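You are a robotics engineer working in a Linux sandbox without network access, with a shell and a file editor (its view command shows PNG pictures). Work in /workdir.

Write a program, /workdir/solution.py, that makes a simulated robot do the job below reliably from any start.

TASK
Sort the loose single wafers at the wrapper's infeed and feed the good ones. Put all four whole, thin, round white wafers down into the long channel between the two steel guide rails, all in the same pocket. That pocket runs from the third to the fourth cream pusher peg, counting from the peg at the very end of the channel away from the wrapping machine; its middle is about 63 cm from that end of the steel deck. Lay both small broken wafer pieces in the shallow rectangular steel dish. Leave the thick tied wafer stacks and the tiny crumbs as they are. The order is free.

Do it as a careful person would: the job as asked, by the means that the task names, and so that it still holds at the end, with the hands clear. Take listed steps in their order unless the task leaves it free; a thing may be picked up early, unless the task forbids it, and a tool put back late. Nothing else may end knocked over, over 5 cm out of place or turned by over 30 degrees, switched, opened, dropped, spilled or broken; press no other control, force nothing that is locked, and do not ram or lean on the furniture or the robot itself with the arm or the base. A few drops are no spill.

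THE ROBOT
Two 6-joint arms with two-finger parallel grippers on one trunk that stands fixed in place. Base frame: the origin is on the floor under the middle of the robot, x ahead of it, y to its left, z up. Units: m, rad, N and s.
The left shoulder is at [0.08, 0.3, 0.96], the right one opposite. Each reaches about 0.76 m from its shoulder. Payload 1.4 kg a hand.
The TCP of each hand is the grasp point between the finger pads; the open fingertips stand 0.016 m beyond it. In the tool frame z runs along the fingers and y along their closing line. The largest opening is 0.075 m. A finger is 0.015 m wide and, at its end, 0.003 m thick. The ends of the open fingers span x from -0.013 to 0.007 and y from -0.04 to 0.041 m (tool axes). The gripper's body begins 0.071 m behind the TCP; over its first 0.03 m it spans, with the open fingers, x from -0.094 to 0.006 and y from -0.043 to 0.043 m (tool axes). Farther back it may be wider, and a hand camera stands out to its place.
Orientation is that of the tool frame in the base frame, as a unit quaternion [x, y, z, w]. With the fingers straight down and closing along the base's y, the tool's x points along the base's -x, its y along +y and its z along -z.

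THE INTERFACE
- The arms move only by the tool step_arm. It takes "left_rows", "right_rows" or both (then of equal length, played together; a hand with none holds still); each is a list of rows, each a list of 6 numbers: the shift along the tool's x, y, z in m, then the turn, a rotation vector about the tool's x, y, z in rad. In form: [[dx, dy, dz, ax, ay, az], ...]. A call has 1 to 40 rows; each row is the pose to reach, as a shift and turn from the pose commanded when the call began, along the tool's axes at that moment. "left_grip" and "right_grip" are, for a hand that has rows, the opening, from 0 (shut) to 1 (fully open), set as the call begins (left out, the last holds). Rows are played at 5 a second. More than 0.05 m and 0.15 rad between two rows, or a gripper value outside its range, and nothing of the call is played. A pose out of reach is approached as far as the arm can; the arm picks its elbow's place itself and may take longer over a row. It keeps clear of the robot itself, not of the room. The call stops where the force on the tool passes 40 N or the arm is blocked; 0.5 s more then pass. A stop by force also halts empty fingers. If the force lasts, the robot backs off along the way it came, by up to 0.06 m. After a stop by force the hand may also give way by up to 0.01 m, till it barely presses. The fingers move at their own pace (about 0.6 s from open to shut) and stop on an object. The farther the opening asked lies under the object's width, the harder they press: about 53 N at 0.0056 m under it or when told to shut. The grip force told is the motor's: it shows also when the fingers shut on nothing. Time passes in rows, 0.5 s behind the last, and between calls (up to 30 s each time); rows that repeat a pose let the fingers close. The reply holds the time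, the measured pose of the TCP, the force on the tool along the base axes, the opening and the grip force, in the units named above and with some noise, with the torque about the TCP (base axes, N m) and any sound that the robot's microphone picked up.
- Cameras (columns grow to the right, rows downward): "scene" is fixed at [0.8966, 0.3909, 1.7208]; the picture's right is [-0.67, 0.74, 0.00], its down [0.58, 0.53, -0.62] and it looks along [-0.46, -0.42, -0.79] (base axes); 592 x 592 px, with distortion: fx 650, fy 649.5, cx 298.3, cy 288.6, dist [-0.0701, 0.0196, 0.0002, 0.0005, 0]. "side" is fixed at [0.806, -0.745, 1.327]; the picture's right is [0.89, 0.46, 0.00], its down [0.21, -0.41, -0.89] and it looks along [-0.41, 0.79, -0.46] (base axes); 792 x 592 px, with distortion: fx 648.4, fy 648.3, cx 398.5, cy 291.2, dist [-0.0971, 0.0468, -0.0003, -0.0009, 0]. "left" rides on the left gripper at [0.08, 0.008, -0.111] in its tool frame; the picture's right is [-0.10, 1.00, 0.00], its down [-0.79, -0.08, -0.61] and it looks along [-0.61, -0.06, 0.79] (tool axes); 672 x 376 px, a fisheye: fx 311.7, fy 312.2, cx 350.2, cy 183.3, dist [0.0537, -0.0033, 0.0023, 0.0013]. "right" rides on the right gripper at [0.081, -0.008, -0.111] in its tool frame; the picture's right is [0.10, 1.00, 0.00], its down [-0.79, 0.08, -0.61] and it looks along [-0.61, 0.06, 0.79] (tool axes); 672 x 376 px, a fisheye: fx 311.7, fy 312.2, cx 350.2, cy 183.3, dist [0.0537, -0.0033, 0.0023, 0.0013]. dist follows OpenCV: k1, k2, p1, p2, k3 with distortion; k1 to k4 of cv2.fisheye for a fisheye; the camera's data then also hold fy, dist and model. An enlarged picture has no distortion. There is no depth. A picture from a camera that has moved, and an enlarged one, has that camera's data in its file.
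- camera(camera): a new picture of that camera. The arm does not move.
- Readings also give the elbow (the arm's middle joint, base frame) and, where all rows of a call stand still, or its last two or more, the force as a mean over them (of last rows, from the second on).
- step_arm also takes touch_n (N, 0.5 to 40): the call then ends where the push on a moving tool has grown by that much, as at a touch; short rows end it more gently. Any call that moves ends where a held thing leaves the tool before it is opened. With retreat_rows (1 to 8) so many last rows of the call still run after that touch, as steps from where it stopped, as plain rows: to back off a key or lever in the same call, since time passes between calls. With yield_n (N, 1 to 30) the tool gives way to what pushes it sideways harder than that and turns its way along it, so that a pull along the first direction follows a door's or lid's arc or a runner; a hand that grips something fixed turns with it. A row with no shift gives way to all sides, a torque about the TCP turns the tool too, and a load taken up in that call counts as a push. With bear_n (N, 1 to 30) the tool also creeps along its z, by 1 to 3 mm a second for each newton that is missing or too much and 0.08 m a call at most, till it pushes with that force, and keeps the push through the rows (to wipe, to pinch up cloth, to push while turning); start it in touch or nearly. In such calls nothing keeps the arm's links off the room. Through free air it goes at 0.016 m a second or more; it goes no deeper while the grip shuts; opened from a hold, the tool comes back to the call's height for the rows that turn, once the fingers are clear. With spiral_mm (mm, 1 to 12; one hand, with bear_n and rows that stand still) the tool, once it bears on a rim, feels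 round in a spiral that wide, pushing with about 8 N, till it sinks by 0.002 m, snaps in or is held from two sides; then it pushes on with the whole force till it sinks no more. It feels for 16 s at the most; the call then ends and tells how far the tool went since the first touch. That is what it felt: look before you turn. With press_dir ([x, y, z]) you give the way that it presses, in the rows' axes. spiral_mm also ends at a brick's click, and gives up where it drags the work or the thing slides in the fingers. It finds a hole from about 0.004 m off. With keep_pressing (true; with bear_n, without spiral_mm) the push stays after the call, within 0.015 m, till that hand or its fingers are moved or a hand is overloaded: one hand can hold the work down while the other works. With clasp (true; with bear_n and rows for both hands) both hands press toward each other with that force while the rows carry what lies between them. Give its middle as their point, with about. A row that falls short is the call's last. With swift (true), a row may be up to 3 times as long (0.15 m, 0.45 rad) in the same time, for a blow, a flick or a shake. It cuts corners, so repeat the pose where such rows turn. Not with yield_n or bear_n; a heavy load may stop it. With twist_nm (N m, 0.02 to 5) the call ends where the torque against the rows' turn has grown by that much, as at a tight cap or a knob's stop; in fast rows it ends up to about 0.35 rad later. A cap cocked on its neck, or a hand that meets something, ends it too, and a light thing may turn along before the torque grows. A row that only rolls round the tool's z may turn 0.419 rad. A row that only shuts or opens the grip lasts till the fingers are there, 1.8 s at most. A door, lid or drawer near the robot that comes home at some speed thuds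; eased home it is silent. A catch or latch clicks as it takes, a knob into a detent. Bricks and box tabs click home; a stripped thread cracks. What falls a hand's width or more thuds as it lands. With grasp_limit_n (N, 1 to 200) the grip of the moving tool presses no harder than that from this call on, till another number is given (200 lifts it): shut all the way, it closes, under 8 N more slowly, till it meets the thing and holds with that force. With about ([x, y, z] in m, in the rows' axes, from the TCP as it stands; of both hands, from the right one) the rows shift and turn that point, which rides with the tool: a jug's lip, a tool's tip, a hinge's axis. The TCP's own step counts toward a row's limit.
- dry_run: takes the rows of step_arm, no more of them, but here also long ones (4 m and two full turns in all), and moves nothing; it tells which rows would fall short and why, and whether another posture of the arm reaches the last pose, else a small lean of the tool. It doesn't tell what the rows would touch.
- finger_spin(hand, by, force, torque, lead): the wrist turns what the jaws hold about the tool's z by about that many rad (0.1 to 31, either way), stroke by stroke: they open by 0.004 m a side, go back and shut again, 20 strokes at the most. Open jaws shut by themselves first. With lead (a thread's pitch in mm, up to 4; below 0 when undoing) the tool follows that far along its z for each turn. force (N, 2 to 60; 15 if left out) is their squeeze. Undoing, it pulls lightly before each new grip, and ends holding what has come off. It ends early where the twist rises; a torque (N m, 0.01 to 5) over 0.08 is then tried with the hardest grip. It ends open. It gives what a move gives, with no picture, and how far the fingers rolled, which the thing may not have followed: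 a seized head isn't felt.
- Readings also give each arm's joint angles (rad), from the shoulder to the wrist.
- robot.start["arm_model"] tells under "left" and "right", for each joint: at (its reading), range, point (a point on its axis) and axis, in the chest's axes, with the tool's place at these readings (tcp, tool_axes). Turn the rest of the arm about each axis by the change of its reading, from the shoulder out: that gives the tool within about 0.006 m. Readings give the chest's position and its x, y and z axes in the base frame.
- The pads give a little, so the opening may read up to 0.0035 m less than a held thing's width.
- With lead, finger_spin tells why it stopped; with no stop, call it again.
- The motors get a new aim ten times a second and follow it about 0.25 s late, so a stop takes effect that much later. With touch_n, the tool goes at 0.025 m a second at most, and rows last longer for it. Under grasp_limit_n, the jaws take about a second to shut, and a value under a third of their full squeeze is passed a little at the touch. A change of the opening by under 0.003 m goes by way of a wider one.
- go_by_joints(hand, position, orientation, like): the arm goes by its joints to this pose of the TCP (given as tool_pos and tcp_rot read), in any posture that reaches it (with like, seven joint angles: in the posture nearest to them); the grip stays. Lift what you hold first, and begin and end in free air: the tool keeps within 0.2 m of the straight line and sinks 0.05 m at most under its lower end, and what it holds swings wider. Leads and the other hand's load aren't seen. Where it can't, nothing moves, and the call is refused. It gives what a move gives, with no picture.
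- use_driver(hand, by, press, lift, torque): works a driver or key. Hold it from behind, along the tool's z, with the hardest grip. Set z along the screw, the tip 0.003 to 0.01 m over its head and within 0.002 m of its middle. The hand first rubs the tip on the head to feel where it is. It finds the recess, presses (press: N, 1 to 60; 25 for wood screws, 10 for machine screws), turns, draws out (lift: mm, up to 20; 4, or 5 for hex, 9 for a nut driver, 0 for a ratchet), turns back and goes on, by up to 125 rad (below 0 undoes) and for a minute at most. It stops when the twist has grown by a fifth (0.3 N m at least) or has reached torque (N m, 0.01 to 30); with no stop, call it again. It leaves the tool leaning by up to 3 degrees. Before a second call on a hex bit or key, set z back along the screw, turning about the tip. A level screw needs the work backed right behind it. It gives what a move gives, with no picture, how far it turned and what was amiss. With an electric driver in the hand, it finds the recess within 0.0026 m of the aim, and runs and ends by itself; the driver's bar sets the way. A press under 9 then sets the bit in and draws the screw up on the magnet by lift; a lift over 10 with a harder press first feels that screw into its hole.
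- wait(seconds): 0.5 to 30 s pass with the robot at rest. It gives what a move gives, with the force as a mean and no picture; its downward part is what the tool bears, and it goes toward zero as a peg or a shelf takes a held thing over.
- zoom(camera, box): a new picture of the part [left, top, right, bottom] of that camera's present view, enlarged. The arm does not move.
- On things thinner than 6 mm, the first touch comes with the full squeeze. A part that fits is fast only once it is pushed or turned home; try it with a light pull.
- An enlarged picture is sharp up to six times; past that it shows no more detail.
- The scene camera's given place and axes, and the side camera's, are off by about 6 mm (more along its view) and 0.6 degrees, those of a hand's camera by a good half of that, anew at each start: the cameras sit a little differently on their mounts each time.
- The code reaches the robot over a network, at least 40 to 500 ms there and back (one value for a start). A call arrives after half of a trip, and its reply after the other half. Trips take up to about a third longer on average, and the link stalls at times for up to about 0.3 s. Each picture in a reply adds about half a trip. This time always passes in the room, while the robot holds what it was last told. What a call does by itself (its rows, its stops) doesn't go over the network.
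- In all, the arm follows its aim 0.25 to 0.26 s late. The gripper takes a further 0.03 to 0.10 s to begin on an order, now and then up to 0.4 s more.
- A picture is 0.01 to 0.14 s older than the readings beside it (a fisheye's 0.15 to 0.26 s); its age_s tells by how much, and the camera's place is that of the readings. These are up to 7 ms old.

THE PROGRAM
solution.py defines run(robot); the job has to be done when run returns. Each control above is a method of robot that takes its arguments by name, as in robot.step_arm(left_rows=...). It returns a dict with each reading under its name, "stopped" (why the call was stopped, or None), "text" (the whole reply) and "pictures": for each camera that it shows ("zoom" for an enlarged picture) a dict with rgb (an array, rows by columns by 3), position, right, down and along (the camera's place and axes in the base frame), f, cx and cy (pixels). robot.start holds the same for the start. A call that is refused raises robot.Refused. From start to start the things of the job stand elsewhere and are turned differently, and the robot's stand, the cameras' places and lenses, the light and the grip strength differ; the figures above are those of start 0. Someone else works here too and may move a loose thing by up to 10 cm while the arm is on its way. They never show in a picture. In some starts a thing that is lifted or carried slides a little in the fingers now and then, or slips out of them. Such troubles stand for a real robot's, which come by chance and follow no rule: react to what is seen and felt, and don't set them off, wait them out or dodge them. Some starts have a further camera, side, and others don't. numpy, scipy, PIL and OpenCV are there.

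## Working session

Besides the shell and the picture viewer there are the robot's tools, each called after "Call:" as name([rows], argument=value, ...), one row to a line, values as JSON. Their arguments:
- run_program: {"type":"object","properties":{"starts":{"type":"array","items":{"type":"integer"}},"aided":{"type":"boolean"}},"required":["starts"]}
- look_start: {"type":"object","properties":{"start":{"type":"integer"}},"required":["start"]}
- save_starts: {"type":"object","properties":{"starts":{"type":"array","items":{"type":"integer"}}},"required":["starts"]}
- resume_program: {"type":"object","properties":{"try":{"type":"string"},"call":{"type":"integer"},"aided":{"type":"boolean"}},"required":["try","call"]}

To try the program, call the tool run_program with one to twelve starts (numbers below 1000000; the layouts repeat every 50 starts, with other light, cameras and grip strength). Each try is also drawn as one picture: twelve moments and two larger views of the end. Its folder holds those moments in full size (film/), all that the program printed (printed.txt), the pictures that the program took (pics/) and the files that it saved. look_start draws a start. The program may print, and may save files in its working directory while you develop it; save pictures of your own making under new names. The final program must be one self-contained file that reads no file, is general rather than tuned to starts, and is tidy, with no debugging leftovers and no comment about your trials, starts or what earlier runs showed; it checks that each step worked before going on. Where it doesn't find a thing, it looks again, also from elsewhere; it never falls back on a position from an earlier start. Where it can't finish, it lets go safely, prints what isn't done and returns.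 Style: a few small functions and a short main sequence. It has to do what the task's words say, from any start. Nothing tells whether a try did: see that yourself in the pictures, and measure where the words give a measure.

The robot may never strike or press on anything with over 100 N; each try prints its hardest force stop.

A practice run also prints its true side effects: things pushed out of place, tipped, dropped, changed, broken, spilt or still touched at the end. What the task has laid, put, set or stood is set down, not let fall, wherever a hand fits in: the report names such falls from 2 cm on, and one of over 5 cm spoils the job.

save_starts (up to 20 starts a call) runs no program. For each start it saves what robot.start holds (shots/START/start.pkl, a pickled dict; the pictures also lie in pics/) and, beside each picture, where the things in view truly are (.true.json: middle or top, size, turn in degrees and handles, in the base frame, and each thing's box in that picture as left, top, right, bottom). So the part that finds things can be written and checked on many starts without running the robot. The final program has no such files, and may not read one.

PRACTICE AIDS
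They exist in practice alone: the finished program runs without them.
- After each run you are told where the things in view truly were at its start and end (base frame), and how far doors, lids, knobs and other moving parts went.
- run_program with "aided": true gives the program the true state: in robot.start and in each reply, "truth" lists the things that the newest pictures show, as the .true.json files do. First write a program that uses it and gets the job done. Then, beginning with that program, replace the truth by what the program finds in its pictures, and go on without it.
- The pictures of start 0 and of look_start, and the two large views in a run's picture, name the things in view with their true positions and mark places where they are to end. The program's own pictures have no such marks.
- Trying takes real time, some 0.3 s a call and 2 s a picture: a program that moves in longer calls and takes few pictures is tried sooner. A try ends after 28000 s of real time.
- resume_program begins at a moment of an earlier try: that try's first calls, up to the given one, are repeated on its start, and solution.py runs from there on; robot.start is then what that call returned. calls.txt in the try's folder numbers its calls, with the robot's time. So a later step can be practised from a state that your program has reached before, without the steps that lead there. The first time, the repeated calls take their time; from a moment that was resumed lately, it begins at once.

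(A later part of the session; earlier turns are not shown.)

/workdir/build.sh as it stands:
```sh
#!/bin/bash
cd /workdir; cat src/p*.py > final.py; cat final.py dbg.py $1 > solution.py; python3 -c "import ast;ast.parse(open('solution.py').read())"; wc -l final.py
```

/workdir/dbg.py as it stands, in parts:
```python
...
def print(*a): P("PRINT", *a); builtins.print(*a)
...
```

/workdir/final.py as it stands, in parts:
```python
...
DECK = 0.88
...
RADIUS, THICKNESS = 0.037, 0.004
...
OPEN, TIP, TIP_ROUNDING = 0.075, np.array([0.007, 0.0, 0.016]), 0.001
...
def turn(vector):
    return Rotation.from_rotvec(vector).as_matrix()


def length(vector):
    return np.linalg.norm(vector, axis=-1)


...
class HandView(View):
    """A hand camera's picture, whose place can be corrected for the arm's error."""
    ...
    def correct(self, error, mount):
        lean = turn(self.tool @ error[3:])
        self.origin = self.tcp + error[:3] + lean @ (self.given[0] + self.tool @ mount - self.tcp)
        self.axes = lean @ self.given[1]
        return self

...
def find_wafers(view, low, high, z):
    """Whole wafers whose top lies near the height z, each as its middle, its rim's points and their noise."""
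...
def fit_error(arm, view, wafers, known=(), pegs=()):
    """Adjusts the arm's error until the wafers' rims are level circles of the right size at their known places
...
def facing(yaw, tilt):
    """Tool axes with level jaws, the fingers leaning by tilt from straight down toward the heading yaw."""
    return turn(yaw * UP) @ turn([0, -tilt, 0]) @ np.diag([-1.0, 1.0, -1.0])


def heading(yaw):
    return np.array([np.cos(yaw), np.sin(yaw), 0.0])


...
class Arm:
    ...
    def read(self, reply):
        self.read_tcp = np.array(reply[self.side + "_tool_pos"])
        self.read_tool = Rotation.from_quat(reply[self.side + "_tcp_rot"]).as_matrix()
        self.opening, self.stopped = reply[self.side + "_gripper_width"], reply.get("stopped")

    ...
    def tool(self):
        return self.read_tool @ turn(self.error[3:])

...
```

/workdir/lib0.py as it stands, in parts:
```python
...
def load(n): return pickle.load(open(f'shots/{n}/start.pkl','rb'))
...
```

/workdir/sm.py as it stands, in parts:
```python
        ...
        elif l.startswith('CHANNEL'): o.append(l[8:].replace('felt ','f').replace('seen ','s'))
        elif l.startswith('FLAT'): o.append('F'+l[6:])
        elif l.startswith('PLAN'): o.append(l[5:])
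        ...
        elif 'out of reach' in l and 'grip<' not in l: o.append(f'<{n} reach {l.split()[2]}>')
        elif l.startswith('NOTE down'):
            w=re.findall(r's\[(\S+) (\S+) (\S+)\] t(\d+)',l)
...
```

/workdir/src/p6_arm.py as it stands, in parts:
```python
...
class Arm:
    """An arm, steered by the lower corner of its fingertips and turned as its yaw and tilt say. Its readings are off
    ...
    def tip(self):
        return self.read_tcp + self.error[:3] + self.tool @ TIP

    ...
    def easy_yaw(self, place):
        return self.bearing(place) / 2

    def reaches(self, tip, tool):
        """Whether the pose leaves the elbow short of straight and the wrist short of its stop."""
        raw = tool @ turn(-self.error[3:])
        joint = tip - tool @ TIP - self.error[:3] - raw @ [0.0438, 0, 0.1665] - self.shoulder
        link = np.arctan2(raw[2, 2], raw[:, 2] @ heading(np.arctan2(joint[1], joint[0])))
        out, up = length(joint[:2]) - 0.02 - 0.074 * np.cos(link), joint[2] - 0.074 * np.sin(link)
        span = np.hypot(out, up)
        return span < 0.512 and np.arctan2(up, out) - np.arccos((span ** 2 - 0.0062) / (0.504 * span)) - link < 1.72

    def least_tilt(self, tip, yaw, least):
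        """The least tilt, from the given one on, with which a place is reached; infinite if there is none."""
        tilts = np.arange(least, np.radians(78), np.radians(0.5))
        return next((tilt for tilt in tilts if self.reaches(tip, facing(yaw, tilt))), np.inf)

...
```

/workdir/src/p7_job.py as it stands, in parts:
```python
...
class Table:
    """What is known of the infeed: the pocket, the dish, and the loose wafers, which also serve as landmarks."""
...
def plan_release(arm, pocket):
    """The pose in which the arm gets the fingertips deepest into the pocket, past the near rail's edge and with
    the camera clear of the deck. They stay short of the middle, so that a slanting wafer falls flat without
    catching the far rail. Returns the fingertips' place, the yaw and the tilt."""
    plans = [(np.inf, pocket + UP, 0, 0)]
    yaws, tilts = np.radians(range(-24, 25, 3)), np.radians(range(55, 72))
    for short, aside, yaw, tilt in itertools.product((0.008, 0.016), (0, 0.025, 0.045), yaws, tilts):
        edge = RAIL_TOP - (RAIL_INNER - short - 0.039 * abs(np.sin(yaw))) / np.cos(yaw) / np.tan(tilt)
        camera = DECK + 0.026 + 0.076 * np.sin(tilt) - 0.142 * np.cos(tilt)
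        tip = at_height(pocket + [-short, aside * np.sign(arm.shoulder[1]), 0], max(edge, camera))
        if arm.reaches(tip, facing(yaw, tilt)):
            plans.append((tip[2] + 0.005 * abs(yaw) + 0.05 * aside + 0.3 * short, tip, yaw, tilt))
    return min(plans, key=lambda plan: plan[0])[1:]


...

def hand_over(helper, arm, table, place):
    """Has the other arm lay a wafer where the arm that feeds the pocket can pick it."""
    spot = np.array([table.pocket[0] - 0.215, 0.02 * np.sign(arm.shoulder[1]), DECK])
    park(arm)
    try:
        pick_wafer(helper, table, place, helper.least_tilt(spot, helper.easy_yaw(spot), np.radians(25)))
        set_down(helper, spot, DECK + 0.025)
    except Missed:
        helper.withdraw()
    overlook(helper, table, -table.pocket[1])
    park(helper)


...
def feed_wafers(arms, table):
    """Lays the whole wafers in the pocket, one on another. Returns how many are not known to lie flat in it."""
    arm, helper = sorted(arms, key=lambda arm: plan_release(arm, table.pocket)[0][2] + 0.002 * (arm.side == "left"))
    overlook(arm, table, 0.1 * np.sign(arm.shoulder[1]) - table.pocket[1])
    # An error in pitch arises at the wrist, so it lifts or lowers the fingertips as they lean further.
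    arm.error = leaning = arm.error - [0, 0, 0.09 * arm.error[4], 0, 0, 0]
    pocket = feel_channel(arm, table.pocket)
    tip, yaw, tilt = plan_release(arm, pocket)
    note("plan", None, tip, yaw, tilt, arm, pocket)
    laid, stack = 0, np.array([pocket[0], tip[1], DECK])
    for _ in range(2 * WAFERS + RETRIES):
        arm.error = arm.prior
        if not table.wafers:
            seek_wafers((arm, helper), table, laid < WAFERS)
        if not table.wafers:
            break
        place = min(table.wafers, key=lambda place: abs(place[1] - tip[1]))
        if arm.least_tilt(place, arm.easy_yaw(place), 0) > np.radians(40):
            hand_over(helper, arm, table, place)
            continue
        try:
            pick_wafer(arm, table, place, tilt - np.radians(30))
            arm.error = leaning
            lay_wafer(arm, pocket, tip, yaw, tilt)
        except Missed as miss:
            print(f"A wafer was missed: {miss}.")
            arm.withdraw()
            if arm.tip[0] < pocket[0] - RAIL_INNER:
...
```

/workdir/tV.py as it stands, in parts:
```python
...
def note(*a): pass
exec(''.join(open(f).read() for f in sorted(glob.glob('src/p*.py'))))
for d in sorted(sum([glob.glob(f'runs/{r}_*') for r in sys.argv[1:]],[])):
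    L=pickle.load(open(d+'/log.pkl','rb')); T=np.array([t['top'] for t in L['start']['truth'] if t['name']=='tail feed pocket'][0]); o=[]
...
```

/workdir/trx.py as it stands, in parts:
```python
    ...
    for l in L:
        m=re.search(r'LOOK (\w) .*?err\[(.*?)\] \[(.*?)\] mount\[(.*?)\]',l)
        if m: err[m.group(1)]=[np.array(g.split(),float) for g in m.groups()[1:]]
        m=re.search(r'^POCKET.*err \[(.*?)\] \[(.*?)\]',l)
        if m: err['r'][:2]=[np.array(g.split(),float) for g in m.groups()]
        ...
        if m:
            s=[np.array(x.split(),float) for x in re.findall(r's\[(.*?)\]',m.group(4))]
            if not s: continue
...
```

```bash
cd /workdir && cut -c1-170 runs/034_start12/out.txt | tail -42; python3 - <<'E'
import pickle
s=pickle.load(open('shots/12/start.pkl','rb')); print(s['arm_model']['right'])
E
```

```text
right_wrist_force: [0.9, -1.1, -2.9]
right_mean force: [-0.37, -0.34, -2.81]
right_moment: [0.04, 0.02, -0.03]
right_gripper_width: 0.0722
right_grip_force: 17.5
right_joint angles: [0.374, 0.422, 0.0, 1.726, -0.037, 1.775, 0.035]
right_elbow: [0.1787, -0.2535, 1.202]
right joints allow a turn about the tool's z of: [1.92, -2.094]
chest position: [-0.0001, -0.0, 0.9601]
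chest axes: [[1.0, 0.0, 0.0], [0.0, 1.0, 0.0], [0.0, 0.0, 1.0]]
1 r _run by[28 8 12] [620.6 -116.4 990.6] y12 t67 r-0.1 w72.2 F[-1 0 0] [-13.6 4.4 8.4] t33  
   q [0.365, 0.487, 0.0, 1.543, 0.045, 1.744, 0.037] el [0.1948, -0.2506, 1.1947] span 410.3
2 r _run by[40 -3 -15] [660.2 -120.0 975.7] y11 t65 r0.1 w72.2 F[-5 -2 -1] [-12.2 4.0 7.3] t31  
   q [0.33, 0.661, 0.0, 1.302, 0.14, 1.719, 0.031] el [0.2315, -0.2403, 1.1705] span 445.0
3 r _run by[30 0 -1] [689.1 -120.2 975.6] y12 t65 r0.1 w72.2 F[-6 -2 0] [-14.1 3.2 7.4] t31  
   q [0.311, 0.784, 0.0, 1.1, 0.215, 1.696, 0.016] el [0.2573, -0.2361, 1.1463] span 468.9
4 r _run by[21 0 -1] [711.3 -118.8 979.4] y12 t65 r0.2 w72.2 F[-2 0 0] [-15.3 2.8 6.6] t31  
   q [0.298, 0.901, 0.0, 0.876, 0.316, 1.681, 0.009] el [0.2776, -0.2331, 1.1232] span 490.2
5 r _run by[9 -1 -4] [720.0 -118.9 973.2] y12 t65 r-0.1 w72.2 F[3 1 1] [-16.0 2.9 5.8] t31  
   q [0.295, 0.967, 0.0, 0.775, 0.361, 1.681, 0.005] el [0.2866, -0.2322, 1.1085] span 497.7
6 r _run by[10 -1 2] [728.7 -121.4 970.0] y12 t64 r-0.2 w72.2 F[7 2 2] [-19.7 1.4 4.0] t30  
   q [0.288, 1.047, 0.0, 0.628, 0.44, 1.679, 0.002] el [0.2963, -0.2284, 1.0925] span 506.0
7 r _run by[6 1 5] [732.1 -120.6 946.7] y12 t62 r-0.4 w72.2 F[14 4 0] [-13.1 3.6 49.3] t33  
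   q [0.288, 1.161, 0.0, 0.463, 0.536, 1.679, 0.002] el [0.3102, -0.2235, 1.0644] span 512.7
8 r _run by[7 0 28] [744.2 -119.7 999.0] y12 t68 r0.2 w72.2 F[7 2 1] [-34.2 -3.3 15.0] t36  
   q [0.281, 1.129, 0.0, 0.405, 0.506, 1.669, 0.0] el [0.3085, -0.2306, 1.0725] span 514.3
9 r _run by[2 0 -23] [742.5 -120.4 990.6] y12 t67 r0.2 w72.2 F[-4 -1 1] [-30.5 -2.6 19.4] t35  ['right hand out of reach, approached as far as the arm can: row 3 (row ']
   q [0.281, 1.194, 0.0, 0.288, 0.588, 1.667, -0.002] el [0.3148, -0.2263, 1.0563] span 516.0
10 r _run by[8 1 -15] [744.3 -120.2 982.9] y12 t67 r0.1 w72.2 F[-6 -2 0] [-28.3 -1.8 -11.9] t30  ['right hand out of reach, approached as far as the arm can: row 1 (row '
   q [0.281, 1.199, 0.0, 0.305, 0.567, 1.667, -0.002] el [0.3157, -0.2234, 1.0573] span 515.5
11 r _run by[11 0 -8] [740.8 -121.1 967.8] y12 t64 r-0.0 w72.2 F[2 0 -1] [-20.8 1.1 11.2] t31  ['right hand out of reach, approached as far as the arm can: row 1 (row ']
   q [0.281, 1.225, 0.0, 0.286, 0.6, 1.667, -0.002] el [0.3187, -0.2263, 1.0451] span 515.7
12 r _run by[19 1 7] [740.3 -121.4 960.2] y12 t64 r-0.1 w72.2 F[4 2 -3] [-26.3 -1.6 27.8] t33  ['right hand out of reach, approached as far as the arm can: row 1 (row ']
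   q [0.279, 1.232, 0.0, 0.293, 0.597, 1.665, -0.002] el [0.3181, -0.2243, 1.0516] span 515.9
13 r _run by[9 1 15] [744.2 -120.9 986.4] y12 t67 r0.2 w72.2 F[-4 -1 1] [-32.2 -2.1 -3.4] t32  ['right hand out of reach, approached as far as the arm can: row 1 (row ']
   q [0.279, 1.206, 0.0, 0.281, 0.581, 1.665, -0.002] el [0.3182, -0.2252, 1.0538] span 515.9
14 r _run by[-4 1 -11] [735.7 -122.6 945.8] y12 t62 r-0.1 w72.2 F[4 1 -2] [-33.7 -3.4 6.2] t28  
   q [0.281, 1.251, 0.0, 0.283, 0.627, 1.667, -0.002] el [0.3183, -0.2245, 1.041] span 515.6
15 r _run by[-16 2 29] [724.0 -121.4 1009.8] y12 t69 r0.1 w72.2 F[-15 -5 -4] [-75.0 -18.6 -74.8] t27  
   q [0.29, 0.908, 0.0, 0.801, 0.316, 1.679, 0.0] el [0.2803, -0.2337, 1.1232] span 496.1
16 r _run by[-33 2 -34] [714.6 -121.7 1053.6] y10 t78 r1.1 w72.0 F[-11 -5 4] [-67.6 -18.3 -124.6] t13  
   q [0.304, 0.738, 0.0, 1.052, 0.089, 1.716, 0.017] el [0.2495, -0.2402, 1.1546] span 474.0
{'at': [-0.00454, 0.46513, 0.0, 1.60658, 1.05558, 1.57603, -0.00576], 'range': [[-2.58309, 3.01942], [-1.53589, 2.05949], [0.0, 0.0], [0.03491, 3.05433], [-1.53589, 1.53589], [0.03491, 3.10669], [-2.05949, 2.05949]], 'point': [[0.06, -0.3, -0.0409], [0.08, -0.3001, 0.0], [0.08, -0.3001, 0.0], [0.1984, -0.3006, 0.236], [0.4421, -0.3017, 0.1709], [0.4827, -0.3019, 0.0975], [0.4437, -0.3019, 0.0616]], 'axis': [[0.0, 0.0, 1.0], [0.0045, 1.0, 0.0], [0.0, 0.0, 0.0], [0.0045, 1.0, 0.0], [0.0045, 1.0, 0.0], [-0.9999, 0.0045, -0.0142], [0.0142, -0.0053, -0.9999]], 'slides': [False, False, False, False, False, False, False], 'tcp': [0.4015, -0.3026, -0.07], 'tool_axes': [[-0.9999, -0.0014, -0.0142], [-0.0013, 1.0, -0.0053], [0.0142, -0.0053, -0.9999]]}
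```

```bash
cd /workdir && ls runs/034_start12/film; python3 -c "
from PIL import Image
im=Image.open('runs/034_start12/film.png'); print(im.size)"
```

```text
00_0s.png
01_17s.png
02_28s.png
03_46s.png
04_68s.png
05_85s.png
06_100s.png
07_122s.png
08_147s.png
09_173s.png
10_195s.png
11_229s.png
(1280, 1000)
```

View /workdir/runs/034_start12/film.png

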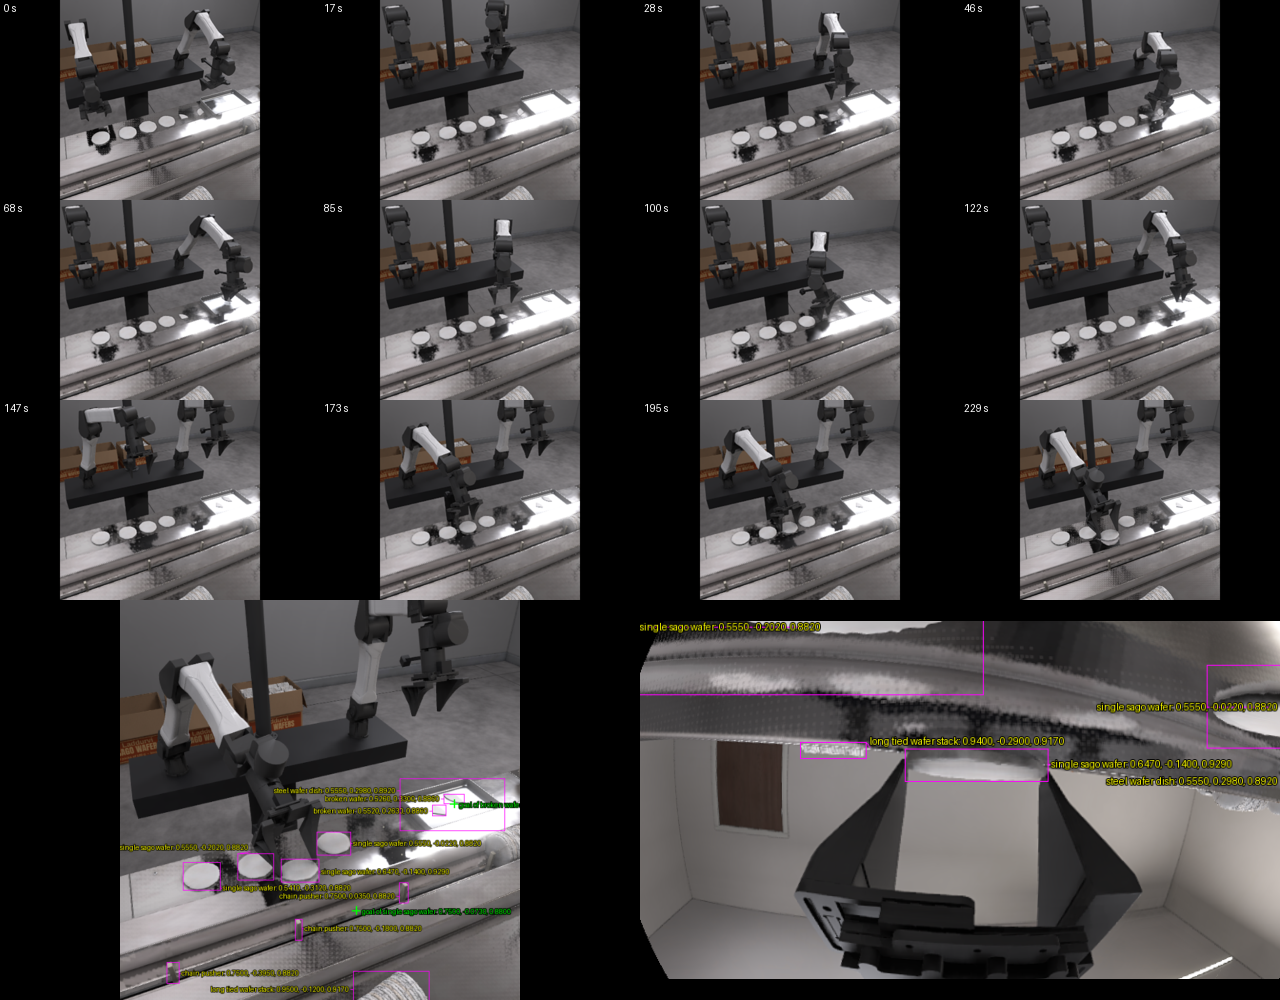

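```bash
cd /workdir && cat > tS.py <<'E'
# true wafer minus believed tip against the read span, in lay_wafer
import sys,re,glob,numpy as np
def note(*a): pass
exec(''.join(open(f).read() for f in sorted(glob.glob('src/p*.py'))))
def span(tip,tool,err,sh):
    raw=tool@turn(-err[3:]); joint=tip-tool@TIP-err[:3]-raw@[0.0438,0,0.1665]-sh
    link=np.arctan2(raw[2,2],raw[:,2]@heading(np.arctan2(joint[1],joint[0])))
    return np.hypot(length(joint[:2])-0.02-0.074*np.cos(link),joint[2]-0.074*np.sin(link))
for d in sorted(sum([glob.glob(f'runs/{r}_*') for r in sys.argv[1:]],[])):
    L=open(d+'/out.txt').read().split('\n'); err={}; pts=[]; base=None
    if "[0.75," not in L[0]: continue
    for l in L:
        m=re.search(r'LOOK (\w) .*?err\[(.*?)\] \[(.*?)\]',l)
        if m: err[m.group(1)]=np.r_[np.array(m.group(2).split(),float)/1e3,np.radians(np.array(m.group(3).split(),float))]
        m=re.search(r'^POCKET.*err \[(.*?)\] \[(.*?)\]',l)
        if m: err['r']=np.r_[np.array(m.group(1).split(),float)/1e3,np.radians(np.array(m.group(2).split(),float))]
        if l.startswith('CHANNEL'): e0={k:v-[0,0,(0.09 if d[5:8]>='033' else 0)*v[4],0,0,0] for k,v in err.items()}
        m=re.match(r'NOTE held s\[(.*?)\]',l)
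        if m: base=np.array(m.group(1).split(),float)
        if l.startswith('NOTE down') or l.startswith('PRINT'): base=None
        m=re.match(r'\d+ (\w) \w+<lay_wafer by\[.*?\] \[(.*?)\] y(\S+) t(\d+) .* w7[0-3]\S* F\[.*?\] (.*)',l)
        if m and base is not None:
            s=[np.array(x.split(),float) for x in re.findall(r's\[(.*?)\]',m.group(5))]; side=m.group(1)
            if not s: continue
            s=min(s,key=lambda v:np.linalg.norm(v)); sp=span(np.array(m.group(2).split(),float)/1e3,facing(*np.radians([float(m.group(3)),float(m.group(4))])),e0[side],np.array([.06,.3 if side=='l' else -.3,.96]))
            pts.append((sp*1e3,*(s-base)))
    if not pts: continue
    pts=np.array(pts); o=[]
    for lo,hi in((0,500),(500,505),(505,509),(509,513),(513,600)):
        q=pts[(pts[:,0]>=lo)&(pts[:,0]<hi)]
        o.append('n%d x%.0f z%.0f..%.0f'%(len(q),np.median(q[:,1]),q[:,3].min(),q[:,3].max()) if len(q) else '-')
    print(d[5:].ljust(12),side,(e0[side][:3]*1e3).round(),np.degrees(e0[side][3:]).round(1),' | '.join(o))
E
python3 tS.py 023 029 030 031 033
```

```text
023_start4   r [ 0. -0.  3.] [-0.2 -1.2 -2.9] - | n10 x-1 z-1..0 | n25 x-1 z-2..0 | - | -
023_start5   r [ 0.  0. -0.] [1.6 3.4 2.2] n28 x-2 z-1..3 | n10 x-3 z-2..-0 | - | - | -
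023_start6   r [ 0. -0.  4.] [0.1 0.  2.2] - | n6 x-1 z-0..0 | n23 x-1 z-1..1 | n3 x-1 z-1..-0 | -
029_start0   r [ 0. -0.  3.] [ 2.2  0.4 -1.5] - | n1 x-1 z-1..-1 | n15 x-0 z-2..-0 | n1 x-1 z-1..-1 | -
029_start10  l [-3. -9.  1.] [-1.3  0.5 -1.4] - | - | n10 x-2 z-2..-0 | n5 x-1 z-1..0 | -
029_start9   r [-0.  0. -0.] [0.9 3.2 0.8] - | n1 x-2 z-1..-1 | n36 x-2 z-5..0 | n20 x-2 z-3..0 | -
030_start10  l [-4. -9.  2.] [-1.4  0.7 -1.5] - | n6 x-1 z-1..1 | n15 x-1 z-2..-0 | n2 x-1 z-1..-1 | -
030_start9   r [ 0. -0. -2.] [1.4 2.9 1.1] - | n1 x-2 z-3..-3 | n14 x-2 z-2..0 | n23 x-2 z-6..-0 | -
031_start11  l [4. 3. 1.] [-2.2 -0.1  7.8] - | n3 x-1 z-2..-1 | n21 x-2 z-2..2 | n10 x-1 z-2..-0 | -
031_start12  r [ 0. -0. 11.] [-0.1 -6.4  0.1] - | n4 x-9 z-2..-1 | n18 x-12 z-71..22 | n6 x-15 z-6..-2 | -
031_start15  r [ 0. -0.  2.] [-1.9  1.1 -0.2] - | n2 x-1 z0..0 | n16 x-0 z-0..1 | n4 x-0 z0..0 | -
031_start18  l [-4. -8. -1.] [ 3.   0.6 -0.3] - | n1 x-0 z-0..-0 | n18 x-1 z-2..0 | n13 x-1 z-2..0 | -
033_start11  l [-1.  5.  6.] [-1.8 -1.5  7.3] - | - | n5 x-1 z-2..-1 | n21 x-2 z-3..-1 | n1 x-1 z-2..-2
033_start12  r [-5.  7. 18.] [-3.4 -5.2  2.9] - | - | n8 x-16 z-24..-1 | n13 x-17 z-66..48 | n3 x-18 z-3..18
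033_start5   l [ 1. -0.  7.] [ 0.4 -1.8  2.5] - | - | n7 x1 z-2..-0 | n22 x-0 z-2..0 | n4 x0 z-2..-0
033_start61  l [1. 3. 5.] [-1.9 -0.8  7.2] - | - | n5 x-2 z-2..-1 | n15 x-2 z-3..-0 | n3 x-2 z-2..-1
```

```bash
cd /workdir
python3 - <<'E'
s=open('src/p6_arm.py').read()
a=s.index("    def reaches"); b=s.index("    def least_tilt")
s=s[:a]+'''    def posture(self, tcp, tool):
        """How far the wrist is from the shoulder in a pose, and how far it is bent down."""
        joint = tcp - tool @ [0.0438, 0, 0.1665] - self.shoulder
        link = np.arctan2(tool[2, 2], tool[:, 2] @ heading(np.arctan2(joint[1], joint[0])))
        out, up = length(joint[:2]) - 0.02 - 0.074 * np.cos(link), joint[2] - 0.074 * np.sin(link)
        span = np.hypot(out, up)
        return span, np.arctan2(up, out) - np.arccos(min((span ** 2 - 0.0062) / (0.504 * span), 1)) - link

    def reaches(self, tip, tool):
        """Whether the pose leaves the wrist short of its stop and the elbow short of straight. The larger the arm's
        error, the more bend the elbow has to keep for the readings to stay true."""
        tcp = tip - tool @ TIP - self.error[:3]
        span, bend = self.posture(tcp, tool @ turn(-self.error[3:]))
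        return bend < 1.72 and span + 1.2 * abs(span - self.posture(tcp, tool)[0]) < 0.513

'''+s[b:]
open('src/p6_arm.py','w').write(s)
s=open('src/p7_job.py').read()
s=s.replace('''def hand_over(helper, arm, table, place):
    """Has the other arm lay a wafer where the arm that feeds the pocket can pick it."""
    spot = np.array([table.pocket[0] - 0.215, 0.02 * np.sign(arm.shoulder[1]), DECK])
''','''def hand_over(helper, arm, table, place, spot):
    """Has the other arm lay a wafer on a spot where the arm that feeds the pocket can pick it."""
''').replace('''        if arm.least_tilt(place, arm.easy_yaw(place), 0) > np.radians(40):
            hand_over(helper, arm, table, place)
''','''        if arm.least_tilt(place, arm.easy_yaw(place), 0) > np.radians(40) and length(place - between) > 0.04:
            hand_over(helper, arm, table, place, between)
''').replace('''    laid, stack = 0, np.array([pocket[0], tip[1], DECK])
''','''    laid, stack = 0, np.array([pocket[0], tip[1], DECK])
    between = np.array([table.pocket[0] - 0.215, 0.02 * np.sign(arm.shoulder[1]), DECK])
''').replace("itertools.product((0.008, 0.016),","itertools.product((0.008, 0.014, 0.02),")
open('src/p7_job.py','w').write(s)
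E
sed -i "s/o.append('F'+l\[6:\])/o.append('F'+l[5:].replace('0.','.'))/" sm.py; ./build.sh
cat > tE.py <<'E'
# arm errors from the saved start pictures of far layouts, and the release plan they lead to
from ds import *
import sys,types
def note(*a): pass
exec(''.join(open(f).read() for f in sorted(glob.glob('src/p*.py'))))
import json
for n in sorted(int(d[6:]) for d in glob.glob('shots/*')):
    if n<int(sys.argv[1]): continue
    s=pickle.load(open(f'shots/{n}/start.pkl','rb'))
    if s['right_tool_pos'][0]<.35: continue
    T=[t for f in glob.glob(f'shots/{n}/**/*.true.json',recursive=True) for t in (lambda j:j if isinstance(j,list) else j.get('things',j))(json.load(open(f))) if t['name']=='tail feed pocket']
    pk=np.array(T[0]['top']); o=[]
    for side in('right','left'):
        arm=Arm(types.SimpleNamespace(start=s),side); v=HandView(s['pictures'][side],arm.read_tcp,arm.read_tool).correct(arm.error,arm.mount); tb=Table(.4); m=[]
        for _ in range(3):
            w=find_wafers(v,tb.low,tb.high,DECK+THICKNESS); m,_=fit_error(arm,v,w)
        o.append('%s n%d %5.1f'%(side[0],len(m),np.degrees(arm.error[4])))
    print(n,pk[1],*o,end=' | ')
E
python3 tE.py 0
```

```text
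895 final.py
0 -0.073 r n2   0.6 l n1  -1.6 | 4 -0.073 r n2  -0.9 l n0   0.0 | 5 0.027 r n2   3.5 l n1  -1.6 | 6 -0.073 r n2   0.2 l n0   0.0 | 9 -0.073 r n2   2.9 l n1  -3.1 | 10 0.027 r n2   0.1 l n2   0.5 | 11 0.027 r n2   4.2 l n1   0.3 | 12 -0.073 r n0   0.0 l n1   0.8 | 15 -0.073 r n2   0.5 l n0   0.0 | 18 0.027 r n2  -0.3 l n1   1.5 | 23 0.027 r n2   1.4 l n1   0.4 | 26 -0.073 r n1  -3.3 l n0   0.0 | 28 0.027 r n1   0.8 l n1  -0.0 | 50 -0.073 r n2   1.0 l n1  -1.9 | 54 -0.073 r n2  -0.9 l n0   0.0 | 55 0.027 r n2   3.5 l n1  -1.3 | 56 -0.073 r n2  -0.4 l n1  -3.0 | 59 -0.073 r n2   3.5 l n0   0.0 | 60 0.027 r n2   0.2 l n2   0.6 | 61 0.027 r n2   4.2 l n1   0.9 | 62 -0.073 r n0   0.0 l n1   0.7 | 65 -0.073 r n2   0.4 l n0   0.0 | 68 0.027 r n2  -0.6 l n2   1.3 | 73 0.027 r n2   1.4 l n1   0.4 | 76 -0.073 r n1  -3.1 l n0   0.0 | 78 0.027 r n1   0.4 l n1  -0.2 | 100 -0.073 r n2   0.9 l n1  -1.3 | 104 -0.073 r n1  -1.1 l n0   0.0 | 105 0.027 r n2   3.7 l n1  -1.6 | 106 -0.073 r n2  -0.4 l n0   0.0 | 109 -0.073 r n2   2.8 l n1  -3.1 | 
```

Call:
run_program(starts=[12,26,111,23,28], aided=true)

```text
start 12: the program ran to its end; ended at 473 s after 312 calls; force stops 0; side effects: wafer was dropped, not set down; single sago wafer was let fall 5 cm into its place; picture: runs/035_start12/film.png
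truly, at the start (base frame, m): broken wafer middle [0.553, 0.062, 0.882], turned 90.0 degrees; wafer dish top [0.555, 0.298, 0.883], turned 90.0 degrees; broken wafer middle [0.558, 0.149, 0.882], turned -178.0 degrees; single sago wafer middle [0.555, -0.022, 0.882], turned 90.0 degrees; tail feed pocket top [0.75, -0.073, 0.88], turned 90.0 degrees; single sago wafer middle [0.555, -0.112, 0.882], turned 90.0 degrees; single sago wafer middle [0.555, -0.202, 0.882], turned 90.0 degrees; single sago wafer middle [0.541, -0.312, 0.882], turned -132.0 degrees; steel wafer dish middle [0.555, 0.298, 0.892], turned 90.0 degrees; medium tied wafer stack middle [0.55, 0.6, 0.917], turned 90.0 degrees; fanned tied wafer stack middle [0.75, 0.304, 0.916], turned 90.0 degrees; chain pusher middle [0.75, 0.25, 0.882], slid to -0.0 (shut -0.104, open 0.004); chain carrier middle [0.746, -0.277, 0.794], slid to 0.0 (shut -0.363, open 1.749); chain pusher middle [0.75, -0.395, 0.882], slid to -0.0 (shut -0.104, open 0.004); chain carrier middle [0.746, -0.395, 0.794], slid to 0.0 (shut -0.244, open 1.868); chain pusher middle [0.75, -0.18, 0.882], slid to -0.0 (shut -0.104, open 0.004)
truly, at the end (base frame, m): broken wafer middle [0.529, 0.262, 0.886], turned 60.0 degrees; wafer dish top [0.555, 0.298, 0.883], turned 90.0 degrees; broken wafer middle [0.548, 0.33, 0.886], turned -120.0 degrees; single sago wafer middle [0.749, -0.128, 0.891], turned 97.0 degrees; tail feed pocket top [0.75, -0.073, 0.88], turned 90.0 degrees; single sago wafer middle [0.752, -0.131, 0.882], turned 97.0 degrees; single sago wafer middle [0.749, -0.13, 0.887], turned 124.0 degrees; single sago wafer middle [0.753, -0.131, 0.896], turned -114.0 degrees; steel wafer dish middle [0.555, 0.298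, 0.892], turned 90.0 degrees; medium tied wafer stack middle [0.55, 0.6, 0.917], turned 90.0 degrees; fanned tied wafer stack middle [0.75, 0.304, 0.916], turned 90.0 degrees; chain pusher middle [0.75, -0.395, 0.882], slid to -0.0 (shut -0.104, open 0.004); chain pusher middle [0.75, 0.25, 0.882], slid to -0.0 (shut -0.104, open 0.004); chain pusher middle [0.75, -0.18, 0.882], slid to -0.0 (shut -0.104, open 0.004); chain pusher middle [0.75, 0.465, 0.882], slid to -0.0 (shut -0.104, open 0.004); chain carrier middle [0.746, -0.277, 0.794], slid to 0.0 (shut -0.363, open 1.749)
truly, parts that move: chain pusher slides from -104 (shut) to 4 (open) mm: -0 at the start, -0 to -0 on the way, -0 at the end; chain carrier slides from -363 (shut) to 1749 (open) mm: 0 at the start, 0 to 0 on the way, 0 at the end; chain carrier slides from -244 (shut) to 1868 (open) mm: 0 at the start, 0 to 0 on the way, 0 at the end; sliding guide rail slides from 0 (shut) to 30 (open) mm: 0 at the start, 0 to 0 on the way, 0 at the end; chain carrier slides from -148 (shut) to 1965 (open) mm: 0 at the start, 0 to 0 on the way, 0 at the end
A wafer was missed: it is no longer there.
Done: the whole wafers lie in the pocket and the broken pieces in the dish.

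start 26: the program ran to its end; ended at 499 s after 360 calls; force stops 0; side effects: single sago wafer was let fall 3 cm into its place; single sago wafer was let fall 3 cm into its place; picture: runs/035_start26/film.png
truly, at the start (base frame, m): broken wafer middle [0.542, 0.031, 0.882], turned -72.0 degrees; wafer dish top [0.555, 0.28, 0.883], turned 90.0 degrees; broken wafer middle [0.552, 0.098, 0.882], turned 96.0 degrees; single sago wafer middle [0.555, -0.04, 0.882], turned 90.0 degrees; tail feed pocket top [0.75, -0.073, 0.88], turned 90.0 degrees; single sago wafer middle [0.555, -0.13, 0.882], turned 90.0 degrees; single sago wafer middle [0.555, -0.22, 0.882], turned 90.0 degrees; single sago wafer middle [0.555, -0.31, 0.882], turned 90.0 degrees; steel wafer dish middle [0.555, 0.28, 0.892], turned 90.0 degrees; medium tied wafer stack middle [0.55, 0.6, 0.917], turned 90.0 degrees; fanned tied wafer stack middle [0.75, 0.304, 0.916], turned 90.0 degrees; chain pusher middle [0.75, 0.25, 0.882], slid to -0.0 (shut -0.104, open 0.004); chain carrier middle [0.746, 0.25, 0.794], slid to 0.0 (shut -0.89, open 1.223); chain carrier middle [0.746, -0.277, 0.794], slid to 0.0 (shut -0.363, open 1.749); chain pusher middle [0.75, -0.395, 0.882], slid to -0.0 (shut -0.104, open 0.004); chain carrier middle [0.746, -0.395, 0.794], slid to 0.0 (shut -0.244, open 1.868)
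truly, at the end (base frame, m): broken wafer middle [0.562, 0.231, 0.886], turned -102.0 degrees; wafer dish top [0.556, 0.282, 0.883], turned 90.0 degrees; broken wafer middle [0.54, 0.299, 0.886], turned 67.0 degrees; single sago wafer middle [0.753, -0.128, 0.887], turned 80.0 degrees; tail feed pocket top [0.75, -0.073, 0.88], turned 90.0 degrees; single sago wafer middle [0.753, -0.129, 0.882], turned 78.0 degrees; single sago wafer middle [0.753, -0.13, 0.891], turned 82.0 degrees; single sago wafer middle [0.746, -0.128, 0.896], turned 91.0 degrees; steel wafer dish middle [0.556, 0.282, 0.892], turned 90.0 degrees; medium tied wafer stack middle [0.55, 0.6, 0.917], turned 90.0 degrees; fanned tied wafer stack middle [0.75, 0.304, 0.916], turned 90.0 degrees; chain pusher middle [0.75, 0.25, 0.882], slid to -0.0 (shut -0.104, open 0.004); chain pusher middle [0.75, -0.395, 0.882], slid to -0.0 (shut -0.104, open 0.004); chain pusher middle [0.75, -0.18, 0.882], slid to -0.0 (shut -0.104, open 0.004); chain pusher middle [0.75, 0.465, 0.882], slid to -0.0 (shut -0.104, open 0.004)
truly, parts that move: chain pusher slides from -104 (shut) to 4 (open) mm: -0 at the start, -0 to -0 on the way, -0 at the end; chain carrier slides from -890 (shut) to 1223 (open) mm: 0 at the start, 0 to 0 on the way, 0 at the end; chain carrier slides from -363 (shut) to 1749 (open) mm: 0 at the start, 0 to 0 on the way, 0 at the end; chain carrier slides from -244 (shut) to 1868 (open) mm: 0 at the start, 0 to 0 on the way, 0 at the end; chain carrier slides from -793 (shut) to 1320 (open) mm: 0 at the start, 0 to 0 on the way, 0 at the end; chain carrier slides from -1104 (shut) to 1008 (open) mm: 0 at the start, 0 to 0 on the way, 0 at the end; chain carrier slides from -675 (shut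) to 1438 (open) mm: 0 at the start, 0 to 0 on the way, 0 at the end; chain carrier slides from -578 (shut) to 1534 (open) mm: 0 at the start, 0 to 0 on the way, 0 at the end
Done: the whole wafers lie in the pocket and the broken pieces in the dish.

start 111: the program ran to its end; ended at 565 s after 387 calls; force stops 0; side effects: single sago wafer was let fall 3 cm into its place; picture: runs/035_start111/film.png
truly, at the start (base frame, m): broken wafer middle [0.54, 0.158, 0.882], turned 26.0 degrees; wafer dish top [0.555, 0.394, 0.883], turned 90.0 degrees; broken wafer middle [0.549, 0.238, 0.882], turned -10.0 degrees; single sago wafer middle [0.555, 0.074, 0.882], turned 90.0 degrees; tail feed pocket top [0.75, 0.027, 0.88], turned 90.0 degrees; single sago wafer middle [0.555, -0.016, 0.882], turned 90.0 degrees; single sago wafer middle [0.555, -0.106, 0.882], turned 90.0 degrees; single sago wafer middle [0.533, -0.229, 0.882], turned 146.0 degrees; steel wafer dish middle [0.555, 0.394, 0.892], turned 90.0 degrees; chain pusher middle [0.75, -0.295, 0.882], slid to -0.0 (shut -0.104, open 0.004); chain pusher middle [0.75, 0.35, 0.882], slid to -0.0 (shut -0.104, open 0.004); chain carrier middle [0.746, -0.295, 0.794], slid to 0.0 (shut -0.244, open 1.868); chain carrier middle [0.745, 0.253, 0.794], slid to 0.0 (shut -0.793, open 1.32); fanned tied wafer stack middle [0.75, 0.404, 0.916], turned 90.0 degrees; chain carrier middle [0.746, -0.392, 0.794], slid to 0.0 (shut -0.148, open 1.965); chain carrier middle [0.746, -0.177, 0.794], slid to 0.0 (shut -0.363, open 1.749)
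truly, at the end (base frame, m): broken wafer middle [0.551, 0.36, 0.886], turned 46.0 degrees; wafer dish top [0.555, 0.394, 0.883], turned 90.0 degrees; broken wafer middle [0.546, 0.431, 0.886], turned 50.0 degrees; single sago wafer middle [0.749, 0.067, 0.882], turned 96.0 degrees; tail feed pocket top [0.75, 0.027, 0.88], turned 90.0 degrees; single sago wafer middle [0.747, 0.067, 0.887], turned 102.0 degrees; single sago wafer middle [0.748, 0.068, 0.891], turned 109.0 degrees; single sago wafer middle [0.746, 0.067, 0.896], turned 167.0 degrees; steel wafer dish middle [0.555, 0.394, 0.892], turned 90.0 degrees; chain pusher middle [0.75, -0.295, 0.882], slid to -0.0 (shut -0.104, open 0.004); fanned tied wafer stack middle [0.75, 0.404, 0.916], turned 90.0 degrees; chain pusher middle [0.75, 0.35, 0.882], slid to -0.0 (shut -0.104, open 0.004); chain pusher middle [0.75, 0.135, 0.882], slid to -0.0 (shut -0.104, open 0.004); chain carrier middle [0.746, -0.295, 0.794], slid to 0.0 (shut -0.244, open 1.868)
truly, parts that move: chain pusher slides from -104 (shut) to 4 (open) mm: -0 at the start, -0 to -0 on the way, -0 at the end; chain carrier slides from -244 (shut) to 1868 (open) mm: 0 at the start, 0 to 0 on the way, 0 at the end; chain carrier slides from -793 (shut) to 1320 (open) mm: 0 at the start, 0 to 0 on the way, 0 at the end; chain carrier slides from -148 (shut) to 1965 (open) mm: 0 at the start, 0 to 0 on the way, 0 at the end; chain carrier slides from -363 (shut) to 1749 (open) mm: 0 at the start, 0 to 0 on the way, 0 at the end; chain carrier slides from -675 (shut) to 1438 (open) mm: 0 at the start, 0 to 0 on the way, 0 at the end; chain carrier slides from -1008 (shut) to 1104 (open) mm: 0 at the start, 0 to 0 on the way, 0 at the end;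 chain carrier slides from -578 (shut) to 1534 (open) mm: 0 at the start, 0 to 0 on the way, 0 at the end
Done: the whole wafers lie in the pocket and the broken pieces in the dish.

start 23: the program ran to its end; ended at 762 s after 462 calls; force stops 0; side effects: single sago wafer was let fall 3 cm into its place; picture: runs/035_start23/film.png
truly, at the start (base frame, m): broken wafer middle [0.536, 0.146, 0.882], turned -32.0 degrees; wafer dish top [0.536, 0.38, 0.883], turned 90.0 degrees; broken wafer middle [0.517, 0.213, 0.882], turned 144.0 degrees; single sago wafer middle [0.536, 0.06, 0.882], turned 90.0 degrees; tail feed pocket top [0.75, 0.027, 0.88], turned 90.0 degrees; single sago wafer middle [0.536, -0.03, 0.882], turned 90.0 degrees; single sago wafer middle [0.536, -0.12, 0.882], turned 90.0 degrees; single sago wafer middle [0.53, -0.22, 0.882], turned 24.0 degrees; steel wafer dish middle [0.536, 0.38, 0.892], turned 90.0 degrees; chain pusher middle [0.75, -0.295, 0.882], slid to -0.0 (shut -0.104, open 0.004); chain pusher middle [0.75, 0.35, 0.882], slid to -0.0 (shut -0.104, open 0.004); fanned tied wafer stack middle [0.75, 0.404, 0.916], turned 90.0 degrees; chain pusher middle [0.75, 0.135, 0.882], slid to -0.0 (shut -0.104, open 0.004); chain pusher middle [0.75, -0.08, 0.882], slid to -0.0 (shut -0.104, open 0.004); medium tied wafer stack middle [0.55, 0.7, 0.917], turned 90.0 degrees; sliding guide rail middle [0.823, 0.387, 0.903], slid to 0.0 (shut 0.0, open 0.03)
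truly, at the end (base frame, m): broken wafer middle [0.549, 0.339, 0.886], turned -114.0 degrees; wafer dish top [0.537, 0.383, 0.883], turned 90.0 degrees; broken wafer middle [0.539, 0.416, 0.886], turned -142.0 degrees; single sago wafer middle [0.753, 0.072, 0.882], turned 92.0 degrees; tail feed pocket top [0.75, 0.027, 0.88], turned 90.0 degrees; single sago wafer middle [0.747, 0.073, 0.887], turned 98.0 degrees; single sago wafer middle [0.749, 0.074, 0.891], turned 105.0 degrees; single sago wafer middle [0.746, 0.073, 0.896], turned 42.0 degrees; steel wafer dish middle [0.537, 0.383, 0.892], turned 90.0 degrees; chain pusher middle [0.75, -0.295, 0.882], slid to -0.0 (shut -0.104, open 0.004); fanned tied wafer stack middle [0.75, 0.404, 0.916], turned 90.0 degrees; chain pusher middle [0.75, 0.35, 0.882], slid to -0.0 (shut -0.104, open 0.004); chain pusher middle [0.75, 0.135, 0.882], slid to -0.0 (shut -0.104, open 0.004)
truly, parts that move: chain pusher slides from -104 (shut) to 4 (open) mm: -0 at the start, -0 to -0 on the way, -0 at the end; sliding guide rail slides from 0 (shut) to 30 (open) mm: 0 at the start, 0 to 0 on the way, 0 at the end
A piece was missed: the fingers did not get it.
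A piece was missed: the fingers did not get it.
Done: the whole wafers lie in the pocket and the broken pieces in the dish.

start 28: the program ran to its end; ended at 617 s after 379 calls; force stops 0; side effects: none; picture: runs/035_start28/film.png
truly, at the start (base frame, m): broken wafer middle [0.552, 0.146, 0.882], turned 83.0 degrees; wafer dish top [0.555, 0.37, 0.883], turned 90.0 degrees; broken wafer middle [0.572, 0.207, 0.882], turned 33.0 degrees; single sago wafer middle [0.545, 0.061, 0.882], turned -101.0 degrees; tail feed pocket top [0.75, 0.027, 0.88], turned 90.0 degrees; single sago wafer middle [0.555, -0.04, 0.882], turned 90.0 degrees; single sago wafer middle [0.555, -0.13, 0.882], turned 90.0 degrees; single sago wafer middle [0.555, -0.22, 0.882], turned 90.0 degrees; steel wafer dish middle [0.555, 0.37, 0.892], turned 90.0 degrees; chain pusher middle [0.75, -0.295, 0.882], slid to -0.0 (shut -0.104, open 0.004); chain pusher middle [0.75, 0.35, 0.882], slid to -0.0 (shut -0.104, open 0.004); chain carrier middle [0.746, -0.295, 0.794], slid to 0.0 (shut -0.244, open 1.868); chain carrier middle [0.745, 0.253, 0.794], slid to 0.0 (shut -0.793, open 1.32); chain carrier middle [0.745, 0.35, 0.794], slid to 0.0 (shut -0.89, open 1.223); fanned tied wafer stack middle [0.75, 0.404, 0.916], turned 90.0 degrees; chain carrier middle [0.746, -0.392, 0.794], slid to 0.0 (shut -0.148, open 1.965)
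truly, at the end (base frame, m): broken wafer middle [0.555, 0.336, 0.886], turned 46.0 degrees; wafer dish top [0.555, 0.37, 0.883], turned 90.0 degrees; broken wafer middle [0.556, 0.405, 0.886], turned 43.0 degrees; single sago wafer middle [0.751, 0.072, 0.882], turned -94.0 degrees; tail feed pocket top [0.75, 0.027, 0.88], turned 90.0 degrees; single sago wafer middle [0.749, 0.074, 0.887], turned 95.0 degrees; single sago wafer middle [0.752, 0.069, 0.891], turned 111.0 degrees; single sago wafer middle [0.747, 0.072, 0.896], turned 111.0 degrees; steel wafer dish middle [0.555, 0.37, 0.892], turned 90.0 degrees; chain pusher middle [0.75, -0.295, 0.882], slid to -0.0 (shut -0.104, open 0.004); fanned tied wafer stack middle [0.75, 0.404, 0.916], turned 90.0 degrees; chain pusher middle [0.75, 0.35, 0.882], slid to -0.0 (shut -0.104, open 0.004); chain pusher middle [0.75, 0.135, 0.882], slid to -0.0 (shut -0.104, open 0.004)
truly, parts that move: chain pusher slides from -104 (shut) to 4 (open) mm: -0 at the start, -0 to -0 on the way, -0 at the end; chain carrier slides from -244 (shut) to 1868 (open) mm: 0 at the start, 0 to 0 on the way, 0 at the end; chain carrier slides from -793 (shut) to 1320 (open) mm: 0 at the start, 0 to 0 on the way, 0 at the end; chain carrier slides from -890 (shut) to 1223 (open) mm: 0 at the start, 0 to 0 on the way, 0 at the end; chain carrier slides from -148 (shut) to 1965 (open) mm: 0 at the start, 0 to 0 on the way, 0 at the end; chain carrier slides from -675 (shut) to 1438 (open) mm: 0 at the start, 0 to 0 on the way, 0 at the end; chain carrier slides from -363 (shut) to 1749 (open) mm: 0 at the start, 0 to 0 on the way, 0 at the end; chain carrier slides from -578 (shut) to 1534 (open) mm: 0 at the start, 0 to 0 on the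 way, 0 at the end
A wafer was missed: it is no longer there.
Done: the whole wafers lie in the pocket and the broken pieces in the dish.
```

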